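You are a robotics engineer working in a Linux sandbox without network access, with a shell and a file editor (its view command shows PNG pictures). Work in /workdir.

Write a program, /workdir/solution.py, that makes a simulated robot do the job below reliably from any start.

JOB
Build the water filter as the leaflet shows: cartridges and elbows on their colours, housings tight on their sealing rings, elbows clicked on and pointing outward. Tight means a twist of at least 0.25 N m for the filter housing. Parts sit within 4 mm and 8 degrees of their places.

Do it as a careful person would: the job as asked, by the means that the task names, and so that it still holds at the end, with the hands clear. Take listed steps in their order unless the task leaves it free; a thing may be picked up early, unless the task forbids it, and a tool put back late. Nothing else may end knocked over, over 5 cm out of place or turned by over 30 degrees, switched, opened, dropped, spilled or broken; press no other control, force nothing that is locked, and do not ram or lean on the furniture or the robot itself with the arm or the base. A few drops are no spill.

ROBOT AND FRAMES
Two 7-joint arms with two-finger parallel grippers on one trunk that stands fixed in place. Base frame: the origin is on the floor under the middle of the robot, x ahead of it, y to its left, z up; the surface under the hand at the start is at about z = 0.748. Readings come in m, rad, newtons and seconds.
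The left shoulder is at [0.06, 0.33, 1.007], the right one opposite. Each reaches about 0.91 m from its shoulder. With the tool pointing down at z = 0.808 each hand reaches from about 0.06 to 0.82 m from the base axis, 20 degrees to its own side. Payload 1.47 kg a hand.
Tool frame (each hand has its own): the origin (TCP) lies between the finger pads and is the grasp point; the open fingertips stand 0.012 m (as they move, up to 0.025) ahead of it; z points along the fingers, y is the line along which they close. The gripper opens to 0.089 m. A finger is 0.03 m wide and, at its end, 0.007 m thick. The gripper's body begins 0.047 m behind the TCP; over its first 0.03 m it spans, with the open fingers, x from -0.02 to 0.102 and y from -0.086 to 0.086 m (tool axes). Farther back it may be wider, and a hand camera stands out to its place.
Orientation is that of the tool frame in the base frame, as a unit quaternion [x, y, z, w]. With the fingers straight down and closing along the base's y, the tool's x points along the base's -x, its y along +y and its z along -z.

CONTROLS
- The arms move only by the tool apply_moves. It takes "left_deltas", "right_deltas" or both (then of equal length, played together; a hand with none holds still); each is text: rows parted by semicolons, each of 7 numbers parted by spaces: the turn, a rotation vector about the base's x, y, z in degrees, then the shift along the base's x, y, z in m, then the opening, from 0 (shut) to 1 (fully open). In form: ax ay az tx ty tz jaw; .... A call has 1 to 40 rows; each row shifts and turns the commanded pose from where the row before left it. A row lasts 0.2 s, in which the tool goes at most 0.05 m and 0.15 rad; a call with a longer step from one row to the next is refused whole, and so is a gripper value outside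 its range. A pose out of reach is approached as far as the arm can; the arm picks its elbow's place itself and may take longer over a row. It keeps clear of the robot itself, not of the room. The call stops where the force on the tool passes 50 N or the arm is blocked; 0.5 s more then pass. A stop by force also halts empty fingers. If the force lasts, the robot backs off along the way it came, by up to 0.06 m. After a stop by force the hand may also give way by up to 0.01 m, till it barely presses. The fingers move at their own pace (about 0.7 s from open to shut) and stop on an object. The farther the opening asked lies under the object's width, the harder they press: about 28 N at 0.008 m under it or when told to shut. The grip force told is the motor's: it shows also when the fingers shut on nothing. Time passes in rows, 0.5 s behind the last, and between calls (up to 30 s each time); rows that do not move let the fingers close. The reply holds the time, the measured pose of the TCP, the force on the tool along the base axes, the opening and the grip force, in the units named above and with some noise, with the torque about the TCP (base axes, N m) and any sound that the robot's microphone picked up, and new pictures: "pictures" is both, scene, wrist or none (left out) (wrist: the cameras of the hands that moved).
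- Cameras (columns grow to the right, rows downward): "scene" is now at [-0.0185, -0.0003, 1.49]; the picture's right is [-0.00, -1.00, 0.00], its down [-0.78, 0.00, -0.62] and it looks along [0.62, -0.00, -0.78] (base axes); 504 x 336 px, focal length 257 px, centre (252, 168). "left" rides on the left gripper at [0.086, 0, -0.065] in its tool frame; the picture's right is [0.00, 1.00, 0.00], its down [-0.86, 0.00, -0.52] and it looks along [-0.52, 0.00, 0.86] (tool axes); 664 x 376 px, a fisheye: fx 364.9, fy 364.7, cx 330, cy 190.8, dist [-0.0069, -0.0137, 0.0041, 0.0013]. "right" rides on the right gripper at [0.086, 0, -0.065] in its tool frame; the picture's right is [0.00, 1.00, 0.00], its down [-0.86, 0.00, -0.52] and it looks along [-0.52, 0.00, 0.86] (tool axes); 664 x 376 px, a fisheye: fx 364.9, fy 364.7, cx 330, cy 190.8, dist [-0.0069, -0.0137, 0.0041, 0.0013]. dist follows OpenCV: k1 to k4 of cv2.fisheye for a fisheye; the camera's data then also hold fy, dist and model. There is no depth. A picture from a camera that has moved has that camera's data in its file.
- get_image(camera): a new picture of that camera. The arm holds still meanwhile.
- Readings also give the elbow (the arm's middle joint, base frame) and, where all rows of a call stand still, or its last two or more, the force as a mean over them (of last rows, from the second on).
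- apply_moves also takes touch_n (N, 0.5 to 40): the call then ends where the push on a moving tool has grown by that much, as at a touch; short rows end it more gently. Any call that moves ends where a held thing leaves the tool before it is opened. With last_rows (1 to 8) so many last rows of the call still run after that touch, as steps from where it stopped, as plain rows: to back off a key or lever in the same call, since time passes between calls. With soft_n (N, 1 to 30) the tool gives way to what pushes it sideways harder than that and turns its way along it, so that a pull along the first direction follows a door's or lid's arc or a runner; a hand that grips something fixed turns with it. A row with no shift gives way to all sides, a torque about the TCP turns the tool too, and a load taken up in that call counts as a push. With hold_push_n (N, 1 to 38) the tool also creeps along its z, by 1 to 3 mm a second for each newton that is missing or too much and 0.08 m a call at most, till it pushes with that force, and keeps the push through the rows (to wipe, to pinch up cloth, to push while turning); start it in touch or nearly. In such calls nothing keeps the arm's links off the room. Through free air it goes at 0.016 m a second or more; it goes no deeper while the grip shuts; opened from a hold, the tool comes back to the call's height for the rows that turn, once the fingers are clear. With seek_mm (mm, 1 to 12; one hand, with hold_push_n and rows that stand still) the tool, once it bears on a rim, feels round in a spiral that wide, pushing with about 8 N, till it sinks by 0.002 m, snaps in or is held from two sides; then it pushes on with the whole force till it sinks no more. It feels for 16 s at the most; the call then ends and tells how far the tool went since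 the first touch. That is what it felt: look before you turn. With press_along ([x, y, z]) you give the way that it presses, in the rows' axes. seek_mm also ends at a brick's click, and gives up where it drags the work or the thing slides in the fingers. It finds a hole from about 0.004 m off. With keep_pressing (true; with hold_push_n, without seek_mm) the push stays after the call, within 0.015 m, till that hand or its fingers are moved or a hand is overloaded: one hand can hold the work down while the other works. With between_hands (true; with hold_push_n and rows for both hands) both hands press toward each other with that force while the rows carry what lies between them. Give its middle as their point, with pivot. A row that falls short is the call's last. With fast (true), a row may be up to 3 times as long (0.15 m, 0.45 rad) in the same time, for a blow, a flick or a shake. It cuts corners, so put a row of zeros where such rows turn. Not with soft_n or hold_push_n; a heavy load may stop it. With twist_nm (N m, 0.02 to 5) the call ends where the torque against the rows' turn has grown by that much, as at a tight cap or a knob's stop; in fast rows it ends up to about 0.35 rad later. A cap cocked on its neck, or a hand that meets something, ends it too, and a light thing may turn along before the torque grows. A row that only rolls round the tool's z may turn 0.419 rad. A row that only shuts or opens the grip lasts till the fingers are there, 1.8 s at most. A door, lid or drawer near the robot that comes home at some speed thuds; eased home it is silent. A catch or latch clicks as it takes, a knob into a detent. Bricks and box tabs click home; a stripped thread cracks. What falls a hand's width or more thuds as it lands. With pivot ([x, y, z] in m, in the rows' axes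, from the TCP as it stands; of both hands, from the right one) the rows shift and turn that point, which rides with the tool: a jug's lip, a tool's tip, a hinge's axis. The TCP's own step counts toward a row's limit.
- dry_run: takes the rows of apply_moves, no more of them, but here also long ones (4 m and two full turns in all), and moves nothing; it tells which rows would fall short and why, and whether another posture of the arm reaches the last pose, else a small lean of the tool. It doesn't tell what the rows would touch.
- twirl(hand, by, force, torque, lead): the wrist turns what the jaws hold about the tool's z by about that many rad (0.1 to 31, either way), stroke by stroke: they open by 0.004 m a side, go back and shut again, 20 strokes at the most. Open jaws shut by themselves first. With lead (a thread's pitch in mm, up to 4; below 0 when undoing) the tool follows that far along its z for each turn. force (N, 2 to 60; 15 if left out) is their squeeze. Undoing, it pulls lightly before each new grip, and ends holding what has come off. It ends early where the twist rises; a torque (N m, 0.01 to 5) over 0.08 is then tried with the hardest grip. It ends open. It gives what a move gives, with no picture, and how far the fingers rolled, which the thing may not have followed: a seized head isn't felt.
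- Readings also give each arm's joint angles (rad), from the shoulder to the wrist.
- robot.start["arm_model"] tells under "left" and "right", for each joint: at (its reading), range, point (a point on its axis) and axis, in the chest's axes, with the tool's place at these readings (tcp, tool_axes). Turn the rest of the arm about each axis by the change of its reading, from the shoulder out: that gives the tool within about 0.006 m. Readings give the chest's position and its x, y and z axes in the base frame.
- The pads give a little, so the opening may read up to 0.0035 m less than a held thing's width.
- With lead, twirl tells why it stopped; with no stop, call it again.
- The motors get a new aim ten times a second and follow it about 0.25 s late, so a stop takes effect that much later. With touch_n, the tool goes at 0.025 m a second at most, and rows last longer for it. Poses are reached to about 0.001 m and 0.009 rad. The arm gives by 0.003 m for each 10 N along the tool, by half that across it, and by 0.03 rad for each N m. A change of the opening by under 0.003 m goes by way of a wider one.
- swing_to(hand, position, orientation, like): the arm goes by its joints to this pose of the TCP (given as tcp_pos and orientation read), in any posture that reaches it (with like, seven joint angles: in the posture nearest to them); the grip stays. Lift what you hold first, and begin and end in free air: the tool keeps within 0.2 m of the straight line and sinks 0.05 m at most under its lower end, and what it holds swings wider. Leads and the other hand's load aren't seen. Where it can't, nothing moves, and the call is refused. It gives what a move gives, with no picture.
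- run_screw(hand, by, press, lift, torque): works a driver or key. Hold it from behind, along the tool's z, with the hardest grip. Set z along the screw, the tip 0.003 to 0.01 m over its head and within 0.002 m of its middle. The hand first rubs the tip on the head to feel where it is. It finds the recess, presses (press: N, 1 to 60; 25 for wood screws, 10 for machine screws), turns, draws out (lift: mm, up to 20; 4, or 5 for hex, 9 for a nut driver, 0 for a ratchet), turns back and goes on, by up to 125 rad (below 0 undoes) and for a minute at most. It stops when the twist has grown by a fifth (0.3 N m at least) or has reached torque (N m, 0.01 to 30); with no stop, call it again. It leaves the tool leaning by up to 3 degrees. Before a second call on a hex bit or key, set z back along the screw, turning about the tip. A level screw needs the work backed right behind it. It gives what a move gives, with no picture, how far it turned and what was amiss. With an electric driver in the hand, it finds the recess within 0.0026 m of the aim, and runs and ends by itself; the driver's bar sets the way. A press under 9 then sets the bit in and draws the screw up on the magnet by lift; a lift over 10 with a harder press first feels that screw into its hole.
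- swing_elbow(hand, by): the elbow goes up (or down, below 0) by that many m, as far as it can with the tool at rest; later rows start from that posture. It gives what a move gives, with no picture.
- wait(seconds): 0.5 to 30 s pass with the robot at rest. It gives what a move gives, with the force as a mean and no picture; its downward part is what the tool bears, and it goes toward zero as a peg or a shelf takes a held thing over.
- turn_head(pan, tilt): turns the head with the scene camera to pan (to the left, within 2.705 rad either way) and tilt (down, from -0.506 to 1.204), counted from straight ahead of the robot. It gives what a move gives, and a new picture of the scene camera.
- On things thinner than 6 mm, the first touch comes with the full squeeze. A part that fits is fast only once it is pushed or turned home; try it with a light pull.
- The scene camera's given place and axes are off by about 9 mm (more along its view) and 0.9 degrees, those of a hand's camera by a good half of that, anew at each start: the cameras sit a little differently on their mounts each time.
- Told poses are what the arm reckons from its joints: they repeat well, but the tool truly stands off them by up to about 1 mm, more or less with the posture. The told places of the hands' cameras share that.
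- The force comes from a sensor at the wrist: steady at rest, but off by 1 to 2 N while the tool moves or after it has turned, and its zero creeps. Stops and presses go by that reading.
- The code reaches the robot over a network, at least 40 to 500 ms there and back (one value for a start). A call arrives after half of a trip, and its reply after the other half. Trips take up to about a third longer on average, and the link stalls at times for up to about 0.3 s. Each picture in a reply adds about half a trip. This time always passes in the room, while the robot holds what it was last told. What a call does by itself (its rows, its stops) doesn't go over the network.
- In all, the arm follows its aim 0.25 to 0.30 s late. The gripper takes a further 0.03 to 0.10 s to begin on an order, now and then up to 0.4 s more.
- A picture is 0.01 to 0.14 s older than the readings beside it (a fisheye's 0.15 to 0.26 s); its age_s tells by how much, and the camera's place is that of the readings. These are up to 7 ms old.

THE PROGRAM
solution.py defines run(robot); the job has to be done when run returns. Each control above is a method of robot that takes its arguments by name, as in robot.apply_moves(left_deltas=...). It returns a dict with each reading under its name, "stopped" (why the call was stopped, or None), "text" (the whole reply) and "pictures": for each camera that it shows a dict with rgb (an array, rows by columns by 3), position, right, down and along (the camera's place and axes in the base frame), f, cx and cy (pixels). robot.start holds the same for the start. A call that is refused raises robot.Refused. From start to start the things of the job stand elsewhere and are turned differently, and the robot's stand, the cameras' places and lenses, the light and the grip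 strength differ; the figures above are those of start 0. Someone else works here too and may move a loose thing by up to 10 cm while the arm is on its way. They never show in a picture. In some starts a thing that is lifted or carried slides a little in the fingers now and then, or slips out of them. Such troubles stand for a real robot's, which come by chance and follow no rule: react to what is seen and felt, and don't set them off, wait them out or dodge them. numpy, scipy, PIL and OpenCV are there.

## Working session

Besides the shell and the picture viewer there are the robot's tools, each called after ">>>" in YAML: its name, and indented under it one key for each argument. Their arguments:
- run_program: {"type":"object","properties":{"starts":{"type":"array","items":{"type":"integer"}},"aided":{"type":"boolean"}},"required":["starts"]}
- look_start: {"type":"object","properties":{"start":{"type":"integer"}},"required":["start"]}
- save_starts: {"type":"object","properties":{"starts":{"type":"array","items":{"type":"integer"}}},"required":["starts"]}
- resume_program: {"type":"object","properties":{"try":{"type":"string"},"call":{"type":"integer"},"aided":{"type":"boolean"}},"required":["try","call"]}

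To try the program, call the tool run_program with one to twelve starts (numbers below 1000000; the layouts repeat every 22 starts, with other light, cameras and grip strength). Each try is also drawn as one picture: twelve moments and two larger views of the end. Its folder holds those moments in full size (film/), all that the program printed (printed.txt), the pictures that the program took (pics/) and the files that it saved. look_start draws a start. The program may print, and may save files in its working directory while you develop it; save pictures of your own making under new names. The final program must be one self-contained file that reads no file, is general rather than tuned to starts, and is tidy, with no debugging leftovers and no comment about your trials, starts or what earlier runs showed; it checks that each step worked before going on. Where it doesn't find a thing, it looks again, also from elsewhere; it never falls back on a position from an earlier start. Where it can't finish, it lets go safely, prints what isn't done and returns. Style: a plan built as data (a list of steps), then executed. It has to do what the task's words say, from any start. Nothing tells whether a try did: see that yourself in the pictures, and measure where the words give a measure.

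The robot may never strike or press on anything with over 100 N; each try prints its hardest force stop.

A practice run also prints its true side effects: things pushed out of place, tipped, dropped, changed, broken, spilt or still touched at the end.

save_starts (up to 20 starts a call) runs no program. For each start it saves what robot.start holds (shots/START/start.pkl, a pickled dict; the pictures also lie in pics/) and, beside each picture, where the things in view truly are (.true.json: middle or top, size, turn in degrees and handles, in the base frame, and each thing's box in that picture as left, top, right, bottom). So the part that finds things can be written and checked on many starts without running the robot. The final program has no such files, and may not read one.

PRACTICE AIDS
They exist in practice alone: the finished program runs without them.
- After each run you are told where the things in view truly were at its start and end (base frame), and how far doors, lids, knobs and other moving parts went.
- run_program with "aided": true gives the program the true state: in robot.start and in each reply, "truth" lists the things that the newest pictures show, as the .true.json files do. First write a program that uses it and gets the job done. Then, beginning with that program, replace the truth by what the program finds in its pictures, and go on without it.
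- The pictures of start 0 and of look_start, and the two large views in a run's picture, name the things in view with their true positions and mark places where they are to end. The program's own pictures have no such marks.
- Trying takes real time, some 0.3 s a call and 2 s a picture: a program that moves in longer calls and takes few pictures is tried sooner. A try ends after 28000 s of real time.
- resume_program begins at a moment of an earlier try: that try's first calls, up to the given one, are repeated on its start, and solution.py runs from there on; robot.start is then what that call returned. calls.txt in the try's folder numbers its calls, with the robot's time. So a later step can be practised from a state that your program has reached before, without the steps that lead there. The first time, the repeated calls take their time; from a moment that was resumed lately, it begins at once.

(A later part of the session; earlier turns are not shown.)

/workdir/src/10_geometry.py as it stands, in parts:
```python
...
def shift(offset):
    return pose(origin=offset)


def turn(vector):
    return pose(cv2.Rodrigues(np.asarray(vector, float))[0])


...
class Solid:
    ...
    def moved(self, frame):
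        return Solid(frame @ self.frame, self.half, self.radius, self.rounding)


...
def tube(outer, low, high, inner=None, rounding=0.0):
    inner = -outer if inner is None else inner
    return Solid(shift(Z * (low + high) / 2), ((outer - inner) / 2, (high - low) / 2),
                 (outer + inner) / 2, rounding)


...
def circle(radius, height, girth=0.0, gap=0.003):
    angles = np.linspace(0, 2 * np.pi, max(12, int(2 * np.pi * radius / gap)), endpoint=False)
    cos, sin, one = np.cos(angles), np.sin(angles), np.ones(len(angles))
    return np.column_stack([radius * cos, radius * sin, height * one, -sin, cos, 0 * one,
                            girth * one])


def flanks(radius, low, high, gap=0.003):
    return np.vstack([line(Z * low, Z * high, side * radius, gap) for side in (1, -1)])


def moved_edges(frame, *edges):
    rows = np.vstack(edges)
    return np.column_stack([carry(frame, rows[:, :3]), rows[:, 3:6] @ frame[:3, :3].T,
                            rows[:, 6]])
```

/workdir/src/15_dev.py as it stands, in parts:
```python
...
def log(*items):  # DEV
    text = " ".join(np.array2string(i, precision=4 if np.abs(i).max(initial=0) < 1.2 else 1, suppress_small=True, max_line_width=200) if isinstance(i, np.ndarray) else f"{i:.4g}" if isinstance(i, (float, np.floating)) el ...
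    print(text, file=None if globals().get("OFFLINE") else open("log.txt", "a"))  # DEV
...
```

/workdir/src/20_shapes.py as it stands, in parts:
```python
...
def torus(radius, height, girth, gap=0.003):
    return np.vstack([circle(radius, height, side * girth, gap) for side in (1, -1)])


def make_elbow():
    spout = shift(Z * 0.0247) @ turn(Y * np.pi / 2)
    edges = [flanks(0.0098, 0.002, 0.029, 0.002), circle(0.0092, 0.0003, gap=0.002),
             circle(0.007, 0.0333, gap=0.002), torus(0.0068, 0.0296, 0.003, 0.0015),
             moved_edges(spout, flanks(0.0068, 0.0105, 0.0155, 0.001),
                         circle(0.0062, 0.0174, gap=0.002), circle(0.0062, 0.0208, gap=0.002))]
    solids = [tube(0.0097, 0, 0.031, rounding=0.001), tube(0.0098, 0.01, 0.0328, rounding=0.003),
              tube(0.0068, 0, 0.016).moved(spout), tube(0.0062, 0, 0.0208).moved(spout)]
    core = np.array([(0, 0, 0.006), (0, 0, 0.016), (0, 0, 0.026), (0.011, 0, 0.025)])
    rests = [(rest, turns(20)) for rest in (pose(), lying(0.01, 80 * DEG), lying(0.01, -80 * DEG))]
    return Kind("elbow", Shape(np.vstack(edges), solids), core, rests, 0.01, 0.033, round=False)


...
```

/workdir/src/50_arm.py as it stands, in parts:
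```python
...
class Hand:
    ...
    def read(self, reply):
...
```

View /workdir/dev/a.png

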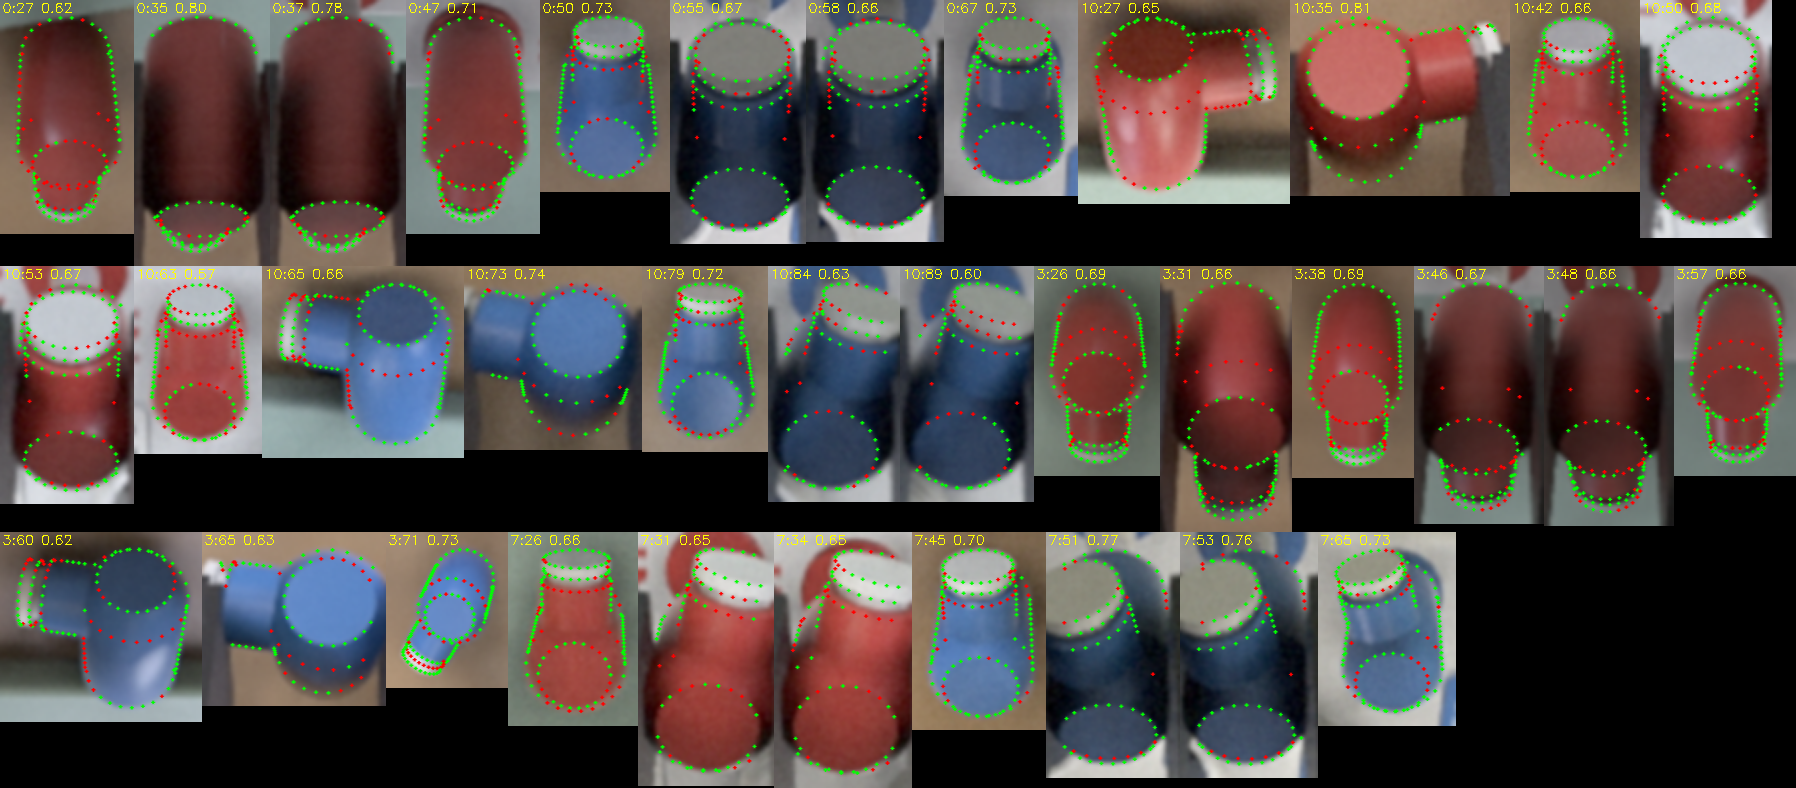

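```bash
cd /workdir && python - <<'E'
p='src/20_shapes.py'; s=open(p).read()
a=s.index("    spout = shift(Z * 0.0247)"); b=s.index("    core = np.array([(0, 0, 0.006)")
s=s[:a]+'''    spout = shift(Z * 0.0245) @ turn(Y * np.pi / 2)
    edges = [flanks(0.0098, 0.002, 0.028, 0.002), circle(0.0096, 0.0006, gap=0.002),
             circle(0.007, 0.0334, gap=0.002), torus(0.0068, 0.0287, 0.003),
             moved_edges(spout, flanks(0.0069, 0.0105, 0.015, 0.001), circle(0.0069, 0.0165),
                         circle(0.0064, 0.0189, gap=0.002), circle(0.0064, 0.0211, gap=0.0015))]
    solids = [tube(0.0097, 0.0005, 0.0287), tube(0.0101, 0.01, 0.032, rounding=0.0033),
              tube(0.007, 0.01, 0.0334), tube(0.0069, 0, 0.0165).moved(spout),
              tube(0.0054, 0, 0.02).moved(spout), tube(0.0064, 0.0189, 0.0211).moved(spout)]
'''+s[b:]
open(p,'w').write(s)
E
cat > dev/show.sh <<'E'
#!/bin/bash
# show.sh run from to  (call numbers)
awk -v a=$2 -v b=$3 '/^  #/{c=substr($1,2)+0} c>=a&&c<=b' /workdir/runs/$1/log.txt | grep -vE "get_image|^(left|right|chest|head|t:)" | sed -E "s/ +/ /g; s/, /,/g; s/\[ /[/g; s/ \]/]/g; s/'//g; s/ ez [0-9.]+//; s/stopped in row ([0-9]+) \([a-z]+ hand\): the force on the tool changed by as much as was asked/TOUCH \1/; s/,press_along: \[0,0,-1\]//; s/ M \[[^]]*,([-0-9.]+)\]/ Mz \1/; s/ t[0-9]+ / /" | sed -E '/^ #/!s/(\.[0-9]{3})[0-9]+/\1/g' | cut -c1-${4:-200}
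E
chmod +x dev/show.sh; grep -nE "=====" -A2 runs/010_start7/log.txt | grep -oE "(=====.*|#[0-9]+)" | paste -sd' '; dev/show.sh 010_start7 78 85;  dev/show.sh 010_start7 34 42; dev/show.sh 010_start7 128 133
```

```text
===== red elbow #25 ===== blue elbow #44 ===== ring #66 ===== blue cartridge #83 ===== housing #99
 #78 r n5 p [0.6823,-0.15,0.8318] F [0.0,0.2,0.1] Mz 0.0 w 0.0588 27.9 
 height [-0.5 -0.1 20.4] TRUE err [1.1 -1.9 0.7] at [0.681,-0.148,0.817] tilt 1/0.1 yaw -51.0
 #79 r n7 {touch_n: 2.5} p [0.6822,-0.1491,0.8275] F [0.6,1.9,-0.1] Mz 0.0 w 0.0532 28.1 TOUCH 4 
 height [-0.6 0.8 16.1] TRUE err [1. -2. -10.6] at [0.681,-0.147,0.824] tilt 26/0.1 yaw -50.0
 #80 r n2 p [0.6831,-0.1502,0.8274] F [-0.2,0.0,0.3] Mz 0.0 w 0.0632 0.1 
 #81 r n6 p [0.6859,-0.1544,0.8724] F [-0.1,-0.3,0.0] Mz -0.01 w 0.0632 0.1 
sight base 0.861 [0.3 -0.3 -1.2] [-0.107 0.191 0.123] TRUE err [1.2 -2. -1.2] [0.67,-0.06,0.79] -90.0
VERIFY ring 0.099 [-0.5 0.5 5.4] [0.2 3.8 -0.1] TRUE err [2.6 -1.6 -5.5] at [0.681,-0.148,0.808] tilt 20/3.7 yaw -52.0
===== blue cartridge
leg blue cartridge right tilt 0 w 0.034 cost 0.003 0.048 0.052 to [0.683 -0.15 0.805] [0. 0. 1.] True
 #83 r n17 p [0.5252,0.1082,0.8758] F [-0.3,0.0,0.0] Mz 0.0 w 0.0452 0 
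confirm blue cartridge 0.907 [1.5 -2. -0.5] [-0.407 -0.070 0.575] TRUE err [1.1 -1.5 0.3] at [0.525,0.108,0.8] tilt 0/0.3 yaw -69.0
 #85 r n11 {touch_n: 5} p [0.5256,0.1064,0.8308] F [-0.1,0.0,0.1] Mz -0.01 w 0.0452 0.1 
inspect red elbow 0.427 [0.177 0.114 0.379] [1. 1.7 1.2] TRUE err [-0.2 -0.2 0.1] at [0.653,0.091,0.831] tilt 4/2.2 yaw -102.0
sight base 0.944 [0.206 -0.022 -0.833] [-0.095 0.051 -0.006] TRUE err [1.1 -1.8 -0.8] [0.67,-0.06,0.79] -90.0
line up [0.8 -1.5 -0.6]
 #35 r n6 p [0.6521,0.0806,0.8476] F [-0.1,-0.1,-0.1] Mz 0.0 w 0.0196 27.7 
 height [0. 0.1 19.1] TRUE err [0.1 -0.2 0.6] at [0.653,0.09,0.83] tilt 6/0.3 yaw -101.0
 #36 r n12 {touch_n: 4} p [0.6525,0.0811,0.8473] F [0.3,0.6,0.5] Mz 0.0 w 0.0196 28.6 TOUCH 4 
 height [0.3 0.3 18.8] TRUE err [0.4 0.1 0.2] at [0.653,0.09,0.83] tilt 6/0.3 yaw -101.0
 #37 r n6 {hold_push_n: 8} p [0.6529,0.0812,0.8469] F [-0.6,-0.2,7.8] Mz 0.01 w 0.0196 27.6 
 height [1. 0.6 18.4] TRUE err [-0. 0.4 -0.1] at [0.654,0.09,0.83] tilt 6/0.6 yaw -101.0
 #38 r n6 {hold_push_n: 14} p [0.6536,0.0821,0.8466] F [-2.7,-1.3,12.7] Mz 0.01 w 0.0196 28 
 height [1.7 1.6 18.1] TRUE err [-0.4 0.3 0.6] at [0.655,0.091,0.829] tilt 6/0.6 yaw -101.0
 #39 r n6 {hold_push_n: 20} p [0.6546,0.0833,0.8464] F [-4.0,-1.3,20.1] Mz 0.04 w 0.0196 28.3 
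 height [2.8 3. 18.] TRUE err [-0.3 -0.4 0.5] at [0.656,0.093,0.829] tilt 6/1.1 yaw -101.0
 #40 r n7 {touch_n: 3} p [0.6547,0.0833,0.8468] F [-0.1,0.1,1.2] Mz 0.0 w 0.0196 27.9 TOUCH 2 
 height [2.9 3.1 18.4] TRUE err [-0.2 -0.4 -0.1] at [0.656,0.093,0.83] tilt 5/1.1 yaw -100.0
 #41 r n2 p [0.6547,0.0833,0.8468] F [0.1,0.3,0.2] Mz 0.0 w 0.0296 0.1 
 #42 r n7 p [0.6535,0.0831,0.8917] F [0.0,-0.1,-0.2] Mz 0.0 w 0.0296 0 
 #128 r n15 {touch_n: 4} p [0.6816,-0.1459,0.9071] F [0.7,0.0,-0.4] Mz 0.01 w 0.0584 27.9 
inspect housing 0.540 [-0.778 -0.174 1.11] [-0.170 1.125 0.101] TRUE err [0.6 -2.1 -0.9] at [0.683,-0.147,0.868] tilt 0/1.4 yaw 147.0
sight base 0.734 [0.131 -0.227 -0.402] [-0.061 0.156 -0.094] TRUE err [0.7 -0.7 -0.4] [0.67,-0.06,0.79] -90.0
line up [-0.2 -0.7 -1.4]
 #130 r n5 p [0.6801,-0.1445,0.9055] F [0.3,-0.2,-0.3] Mz 0.02 w 0.0584 27.5 
 height [0. 0.4 20.4] TRUE err [0.7 -2.5 -0.4] at [0.682,-0.146,0.866] tilt 1/0.2 yaw 148.0
 #131 r n12 {touch_n: 3} p [0.6812,-0.1439,0.9049] F [0.9,0.4,0.2] Mz -0.01 w 0.0584 28.1 TOUCH 3 
 height [1.4 1.1 19.8] TRUE err [0.9 -1.8 -0.] at [0.683,-0.146,0.865] tilt 1/0.3 yaw 148.0
inspect housing 0.554 [0.084 0.016 0.297] [0.049 -0.188 -0.028] TRUE err [1. -2. -0.3] at [0.683,-0.146,0.865] tilt 1/0.3 yaw 148.0
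```

```bash
cd /workdir; wc -l src/*.py dev/*.py; cat src/10_geometry.py src/15_dev.py src/20_shapes.py
```

```text
   154 src/10_geometry.py
    43 src/15_dev.py
   155 src/20_shapes.py
   197 src/30_vision.py
   146 src/40_search.py
   161 src/50_arm.py
   166 src/60_scene.py
   133 src/70_routes.py
   198 src/80_handling.py
    42 src/85_fitting.py
    25 dev/S.py
    27 dev/build.py
    37 dev/bundle.py
    56 dev/cam.py
    32 dev/col.py
     9 dev/common.py
    16 dev/ctx.py
    13 dev/data.py
     7 dev/fing.py
    32 dev/fing2.py
    52 dev/fitbase.py
    41 dev/fitelbow.py
    46 dev/fitparts.py
    33 dev/lib0.py
    61 dev/lib1.py
    21 dev/meas.py
    40 dev/mock.py
    17 dev/mont.py
    26 dev/rp.py
     9 dev/t2.py
     7 dev/t3.py
    33 dev/t_plan.py
    22 dev/t_scene.py
    36 dev/t_search.py
    38 dev/x1.py
    20 dev/x_probe.py
  2151 total
import copy
import functools
import itertools
from dataclasses import dataclass, field

import cv2
import numpy as np
from scipy import ndimage
from scipy.optimize import linear_sum_assignment
from scipy.spatial.transform import Rotation

# ---------------------------------------------------------------------------
# Geometry: a pose is a 4 x 4 matrix, lengths are in m and angles in rad
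# ---------------------------------------------------------------------------

X, Y, Z = np.eye(3)
DEG = np.pi / 180


def pose(axes=None, origin=(0, 0, 0)):
    result = np.eye(4)
    if axes is not None:
        result[:3, :3] = axes
    result[:3, 3] = origin
    return result


def shift(offset):
    return pose(origin=offset)


def turn(vector):
    return pose(cv2.Rodrigues(np.asarray(vector, float))[0])


def turn_about(point, vector):
    return shift(point) @ turn(vector) @ shift(-np.asarray(point))


def nudge(six):
    """The pose given by three shifts and a rotation vector."""
    return shift(six[:3]) @ turn(six[3:])


def inverse(frame):
    return pose(frame[:3, :3].T, -frame[:3, :3].T @ frame[:3, 3])


def carry(frame, points):
    return np.asarray(points) @ frame[:3, :3].T + frame[:3, 3]


def turn_between(start, end):
    return Rotation.from_matrix(end[:3, :3] @ start[:3, :3].T).as_rotvec()


def length(vectors):
    return np.linalg.norm(vectors, axis=-1)


def unit(vectors):
    return vectors / np.maximum(length(vectors), 1e-12)[..., None]


def wrap(angle):
    return (angle + np.pi) % (2 * np.pi) - np.pi


def heading(vector):
    return np.arctan2(vector[1], vector[0])


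def levelled(frame, height):
    """The upright pose at that height that heads the way the given one does."""
    return shift((*frame[:2, 3], height)) @ turn(Z * heading(frame[:3, 0]))


def angle_between(first, second):
    return np.arccos(np.clip(unit(first) @ unit(second), -1, 1))


@dataclass
class Solid:
    """A box of three half sizes, or a tube of a middle radius, half wall and half height."""
    frame: np.ndarray
    half: tuple
    radius: float = None
    rounding: float = 0.0

    @property
    def size(self):
        return length(np.array(self.half)) + (self.radius or 0)

    def distance(self, points):
        local = (points - self.frame[:3, 3]) @ self.frame[:3, :3]
        x, y, z = local[..., 0], local[..., 1], local[..., 2]
        spans = (x, y, z) if self.radius is None else (np.hypot(x, y) - self.radius, z)
        over = np.array([np.abs(span) - half + self.rounding
                         for span, half in zip(spans, self.half)])
        return (np.sqrt((np.maximum(over, 0) ** 2).sum(0)) + np.minimum(over.max(0), 0)
                - self.rounding)

    def in_line(self, eye, points):
        """Whether the rays from the eye through the points meet the box round this solid."""
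        start = carry(inverse(self.frame), eye)
        rays = (points - eye) @ self.frame[:3, :3] + 1e-9
        half = self.half if self.radius is None else (*[self.radius + self.half[0]] * 2, self.half[1])
        middle, span = -start / rays, half / np.abs(rays)
        return np.maximum((middle - span).max(-1), 0) < (middle + span).min(-1)

    def moved(self, frame):
        return Solid(frame @ self.frame, self.half, self.radius, self.rounding)


def box(xs, ys, zs):
    spans = np.array([xs, ys, zs], float)
    return Solid(shift(spans.mean(1)), np.abs(spans[:, 1] - spans[:, 0]) / 2)


def tube(outer, low, high, inner=None, rounding=0.0):
    inner = -outer if inner is None else inner
    return Solid(shift(Z * (low + high) / 2), ((outer - inner) / 2, (high - low) / 2),
                 (outer + inner) / 2, rounding)


def distance_to(solids, points):
    return np.min([solid.distance(points) for solid in solids], axis=0)


# An edge is an array with a row for each of its points: place, direction and girth.
# With a girth, the point stands for one side of the outline of a rod that thick.

def line(start, end, girth=0.0, gap=0.003):
    start, end = np.array(start, float), np.array(end, float)
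    count = max(2, int(length(end - start) / gap) + 1)
    return np.column_stack([np.linspace(start, end, count),
                            np.tile(unit(end - start), (count, 1)), np.full(count, girth)])


def circle(radius, height, girth=0.0, gap=0.003):
    angles = np.linspace(0, 2 * np.pi, max(12, int(2 * np.pi * radius / gap)), endpoint=False)
    cos, sin, one = np.cos(angles), np.sin(angles), np.ones(len(angles))
    return np.column_stack([radius * cos, radius * sin, height * one, -sin, cos, 0 * one,
                            girth * one])


def flanks(radius, low, high, gap=0.003):
    return np.vstack([line(Z * low, Z * high, side * radius, gap) for side in (1, -1)])


def moved_edges(frame, *edges):
    rows = np.vstack(edges)
    return np.column_stack([carry(frame, rows[:, :3]), rows[:, 3:6] @ frame[:3, :3].T,
                            rows[:, 6]])


import pickle, base64, time  # DEV
DEV = {"calls": 0, "truth": [], "t": 0, "pics": 0}  # DEV
def log(*items):  # DEV
    text = " ".join(np.array2string(i, precision=4 if np.abs(i).max(initial=0) < 1.2 else 1, suppress_small=True, max_line_width=200) if isinstance(i, np.ndarray) else f"{i:.4g}" if isinstance(i, (float, np.floating)) else str(i) for i in items)  # DEV
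    print(text, file=None if globals().get("OFFLINE") else open("log.txt", "a"))  # DEV
def true_of(name, point):  # DEV
    things = [t for t in DEV["truth"] if name in t["name"]]  # DEV
    return min(things, key=lambda t: length(np.array(t["centre"]) - point)) if things else None  # DEV
def truth_error(part, frame):  # DEV
    point = carry(frame, (0.0036 * (part.kind.name == "elbow"), 0, part.kind.height / 2))  # DEV
    t = true_of(part.kind.name, point)  # DEV
    return "" if t is None else f"TRUE err {np.round(1000 * (point - t['centre']), 1)} at {t['centre']} tilt {t['tilt']}/{angle_between(frame[:3, 2], Z) / DEG:.1f} yaw {t['yaw']}"  # DEV
class Spy:  # DEV
    def __init__(self, robot):  # DEV
        self._robot, self.start, self.Refused = robot, robot.start, robot.Refused  # DEV
    def __getattr__(self, name):  # DEV
        def call(**kw):  # DEV
            r = getattr(self._robot, name)(**kw)  # DEV
            DEV["calls"] += 1  # DEV
            if "truth" in r: DEV["truth"] = r["truth"]  # DEV
            h = "left" if "left_deltas" in kw else "right" if "right_deltas" in kw else kw.get("hand")  # DEV
            if h and "t" in r:  # DEV
                DEV["t"] = r["t"]  # DEV
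                ex = {k: v for k, v in r.items() if not (k.startswith(("left_", "right_", "chest", "head", "stopped")) or k in ("t", "text", "pictures", "truth") or "joints allow" in k)}  # DEV
                ex.update({k: v for k, v in r.items() if k.startswith(h) and k[len(h) + 1:] not in ("tcp_pos", "orientation", "contact_force", "moment", "width", "grasp_force", "joint angles", "elbow") and "joints allow" not in k and "mean" not in k})  # DEV
                log(f"  #{DEV['calls']} t{r['t']:.0f} {h[0]} n{kw.get(h + '_deltas', '').count(';') + 1}", {k: v for k, v in kw.items() if "deltas" not in k} or "", "p", r[h + "_tcp_pos"], "F", r[h + "_contact_force"], "M", r[h + "_moment"], "w", r[h + "_width"], r[h + "_grasp_force"], "ez", round(r[h + "_elbow"][2], 2), (r["stopped"] or "").split("; the commanded")[0], ex or "")  # DEV
            else:  # DEV
                log(f"  #{DEV['calls']} {name}")  # DEV
            return r  # DEV
        return call  # DEV
def dev_state(w):  # DEV
    s = w.scene  # DEV
    return dict(base=s.base, board=s.board, leaflet=s.leaflet, table=s.table and (s.table.frame, s.table.half), parts=[(p.frame, p.known, p.seat) for p in s.parts], cams=[(h.camera.mount, h.camera.white, h.opening) for h in w.hands], hand=w.hands.index(w.hand), held=w.held and s.parts.index(w.held), in_hand=w.in_hand, tool=w.hand.tool, width=w.hand.width, truth=DEV["truth"], step=DEV.get("step"), calls=DEV["calls"])  # DEV
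def dev_save(w):  # DEV
    if not globals().get("OFFLINE"): pickle.dump(dev_state(w), open("states.pkl", "ab"))  # DEV
def dev_restore(w, d):  # DEV
    s = w.scene  # DEV
    s.base, s.board, s.leaflet, s.table = d["base"], d["board"], d["leaflet"], d["table"] and Solid(*d["table"])  # DEV
    for p, v in zip(s.parts, d["parts"]): p.frame, p.known, p.seat = v  # DEV
    for h, v in zip(w.hands, d["cams"]): h.camera.mount, h.camera.white, h.opening = v  # DEV
    w.hand, w.held, w.in_hand, DEV["calls"] = w.hands[d["hand"]], None if d["held"] is None else s.parts[d["held"]], d["in_hand"], d["calls"]  # DEV


# ---------------------------------------------------------------------------
# The things of the job: their outlines, bodies and colours
# ---------------------------------------------------------------------------

@dataclass
class Shape:
    edges: np.ndarray
    solids: list


def fingertip(width):
    """How far the fingertips stand ahead of the TCP: the fingers swing on links."""
    return np.sqrt(0.055 ** 2 - (width / 2 - 0.009) ** 2) - 0.030


def finger_solids(width):
    pad, tip = width / 2, fingertip(width)
    pieces = [(0.016, 0, 0.007, 0.018, 0), (0.016, 0, 0.0115, 0.042, 0.016),
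              (0.018, 0.003, 0.021, 0.056, 0.038), (0.018, 0.012, 0.036, 0.07, 0.048)]
    return [box((-half, half), (side * (pad + inner), side * (pad + outer)),
                (tip - back, tip - front))
            for side in (1, -1) for half, inner, outer, back, front in pieces]


def finger_outline(width):
    corner = np.array([0, width / 2, fingertip(width)])
    spans = np.array([[(-11, 0.55, -1.7), (11, 0.55, -1.7)], [(-14.25, 0, -6), (-14.25, 0, -32)],
                      [(15, 2.5, -2.6), (15, 6, -2.6)], [(16, 6.95, -4), (16, 6.95, -14)],
                      [(9.65, 12.7, -19), (9.65, 12.7, -34)]]) / 1000
    return Shape(np.vstack([line(*((corner + span) * (1, side, 1)), gap=gap / 1000)
                            for span, gap in zip(spans, (1, 1, 0.3, 1, 1))
                            for side in (1, -1)]), [])


@dataclass(eq=False)
class Kind:
    """A kind of thing. A part's frame has its origin at the lower end and z along its axis."""
    name: str
    shape: Shape
    core: np.ndarray     # points that show the thing's colour from any side
    rests: list          # the ways it can rest: a pose on a floor at z = 0 and the turns to try
    radius: float = 0
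    height: float = 0
    round: bool = True


def turns(step, start=0, end=360):
    return np.arange(start, end, step) * DEG


def lying(radius, roll=0):
    return shift(Z * radius) @ turn(Y * np.pi / 2) @ turn(Z * roll)


def upside_down(height):
    return shift(Z * height) @ turn(Y * np.pi)


def rectangle(half_x, half_y, gap=0.003, girth=0.0):
    corners = np.array([(1, 1, 0), (1, -1, 0), (-1, -1, 0), (-1, 1, 0)]) * (half_x, half_y, 0)
    sides = zip(corners, np.roll(corners, -1, axis=0))
    return np.vstack([line(start + 0.004 * unit(end - start), end - 0.004 * unit(end - start),
                           -girth, gap) for start, end in sides])


# The base's frame lies in the middle of its top face, with x from the red end to the blue one.
NECKS = {"white": shift((-0.088, 0.0119, 0)), "black": shift((0, 0.0119, 0)),
         "blue": shift((0.088, 0.0119, 0))}
SPIGOTS = {"red": shift((-0.148, -0.0181, 0)) @ turn(Z * np.pi),
           "blue": shift((0.148, -0.0181, 0))}
WHITE_SPOTS = np.array([(x, y, 0) for x in (-0.13, -0.044, 0.044, 0.13) for y in (-0.015, 0.04)])
BASE_HEIGHT, BOARD_HEIGHT, RAIL_HEIGHT = 0.036, 0.012, 0.008


def make_base():
    """The base is picked out by its blue label."""
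    edges = [moved_edges(shift(-Z * 0.002), rectangle(0.1622, 0.0525, 0.008, 0.002))]
    solids = [box((-0.163, 0.163), (-0.053, 0.053), (-BASE_HEIGHT, 0))]
    for colour, neck in NECKS.items():
        edges.append(moved_edges(neck, circle(0.0203, 0.0175), circle(0.0059, 0.0236)))
        solids += [tube(0.0245, 0, 0.017, 0.021).moved(neck), tube(0.0055, 0, 0.023).moved(neck)]
        if colour != "white":
            edges.append(moved_edges(neck @ shift((0, -0.051, 0.0015)), rectangle(0.0368, 0.0075)))
    for spigot in SPIGOTS.values():
        edges.append(moved_edges(spigot, circle(0.011, 0.002)))
        solids.append(tube(0.0055, 0, 0.016).moved(spigot))
    core = np.array([(x, y, 0) for x in (0.058, 0.078, 0.098, 0.118) for y in (-0.034, -0.044)])
    return Kind("base", Shape(np.vstack(edges), solids), core, [(shift(Z * BASE_HEIGHT), turns(4))])


def make_leaflet():
    half, foot, ridge = 0.21, 0.099, np.array([0.049, 0, 0.265])
    edges = [line((-foot, -half, 0), (-foot, half, 0), gap=0.008)]
    edges += [line((-foot, y, 0), ridge + Y * y, gap=0.008) for y in (half, -half)]
    solids = [box((0.03 - foot, foot - 0.02), (0.002 - half, half - 0.002), (0, 0.05))]
    for side in (-1, 1):
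        rise = ridge - X * side * foot
        solids.append(box((-side * 0.001, -side * 0.02), (-half, half), (0, length(rise)))
                      .moved(shift(X * side * foot) @ turn(Y * np.arctan2(rise[0], rise[2]))))
    core = 0.15 * ridge - 0.85 * foot * X + np.outer(np.linspace(-0.2, 0.2, 21), Y)
    return Kind("leaflet", Shape(np.vstack(edges), solids), core, [(pose(), turns(2, -24, 25))])


def torus(radius, height, girth, gap=0.003):
    return np.vstack([circle(radius, height, side * girth, gap) for side in (1, -1)])


def make_elbow():
    spout = shift(Z * 0.0245) @ turn(Y * np.pi / 2)
    edges = [flanks(0.0098, 0.002, 0.028, 0.002), circle(0.0096, 0.0006, gap=0.002),
             circle(0.007, 0.0334, gap=0.002), torus(0.0068, 0.0287, 0.003),
             moved_edges(spout, flanks(0.0069, 0.0105, 0.015, 0.001), circle(0.0069, 0.0165),
                         circle(0.0064, 0.0189, gap=0.002), circle(0.0064, 0.0211, gap=0.0015))]
    solids = [tube(0.0097, 0.0005, 0.0287), tube(0.0101, 0.01, 0.032, rounding=0.0033),
              tube(0.007, 0.01, 0.0334), tube(0.0069, 0, 0.0165).moved(spout),
              tube(0.0054, 0, 0.02).moved(spout), tube(0.0064, 0.0189, 0.0211).moved(spout)]
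    core = np.array([(0, 0, 0.006), (0, 0, 0.016), (0, 0, 0.026), (0.011, 0, 0.025)])
    rests = [(rest, turns(20)) for rest in (pose(), lying(0.01, 80 * DEG), lying(0.01, -80 * DEG))]
    return Kind("elbow", Shape(np.vstack(edges), solids), core, rests, 0.01, 0.033, round=False)


def make_ring():
    shape = Shape(torus(0.0272, 0.00225, 0.00225), [tube(0.0287, 0.0008, 0.0037, 0.0257)])
    return Kind("ring", shape, circle(0.0272, 0.00225, gap=0.008)[:, :3],
                [(shift(Z * RAIL_HEIGHT), [0]), (pose(), [0])], 0.0295, 0.0045)


def make_cartridge():
    edges = [flanks(0.0175, 0.004, 0.076)]
    edges += [circle(radius, z) for radius in (0.0178, 0.0065) for z in (0.0005, 0.0795)]
    return Kind("cartridge", Shape(np.vstack(edges), [tube(0.0175, 0.0005, 0.0795)]),
                np.outer(np.linspace(0.012, 0.068, 5), Z),
                [(pose(), [0]), (lying(0.018), turns(10, end=180))], 0.018, 0.08)


def make_housing():
    edges = [circle(0.029, 0.0003), circle(0.0256, 0.0003, gap=0.005), circle(0.0296, 0.0142),
             circle(0.0249, 0.0142), flanks(0.0294, 0.002, 0.012), flanks(0.0281, 0.02, 0.07, 0.005),
             circle(0.0288, 0.0746), flanks(0.0294, 0.076, 0.09), torus(0.0214, 0.0906, 0.008),
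             circle(0.0251, 0.0993)]
    solids = [tube(0.0292, 0.0003, 0.0142, 0.0253), tube(0.029, 0.0746, 0.091),
              tube(0.0294, 0.076, 0.0986, rounding=0.008), tube(0.025, 0.09, 0.0993)]
    core = np.vstack([circle(0.016, 0.087, gap=1)[::2, :3], circle(0.026, 0.008, gap=1)[1::3, :3]])
    return Kind("housing", Shape(np.vstack(edges), solids), core,
                [(pose(), [0]), (lying(0.0295), turns(10))], 0.0295, 0.099)


BOARD = Shape(rectangle(0.33, 0.15, 0.008),
              [box((-0.329, 0.329), (-0.149, 0.149), (-BOARD_HEIGHT, 0))]
              + [box((x - 0.0025, x + 0.0025), (-0.129, -0.061), (0, RAIL_HEIGHT))
                 for x in (-0.11, -0.07, -0.02, 0.02, 0.07, 0.11)])
BASE, LEAFLET = make_base(), make_leaflet()
ELBOW, RING, CARTRIDGE, HOUSING = make_elbow(), make_ring(), make_cartridge(), make_housing()
```

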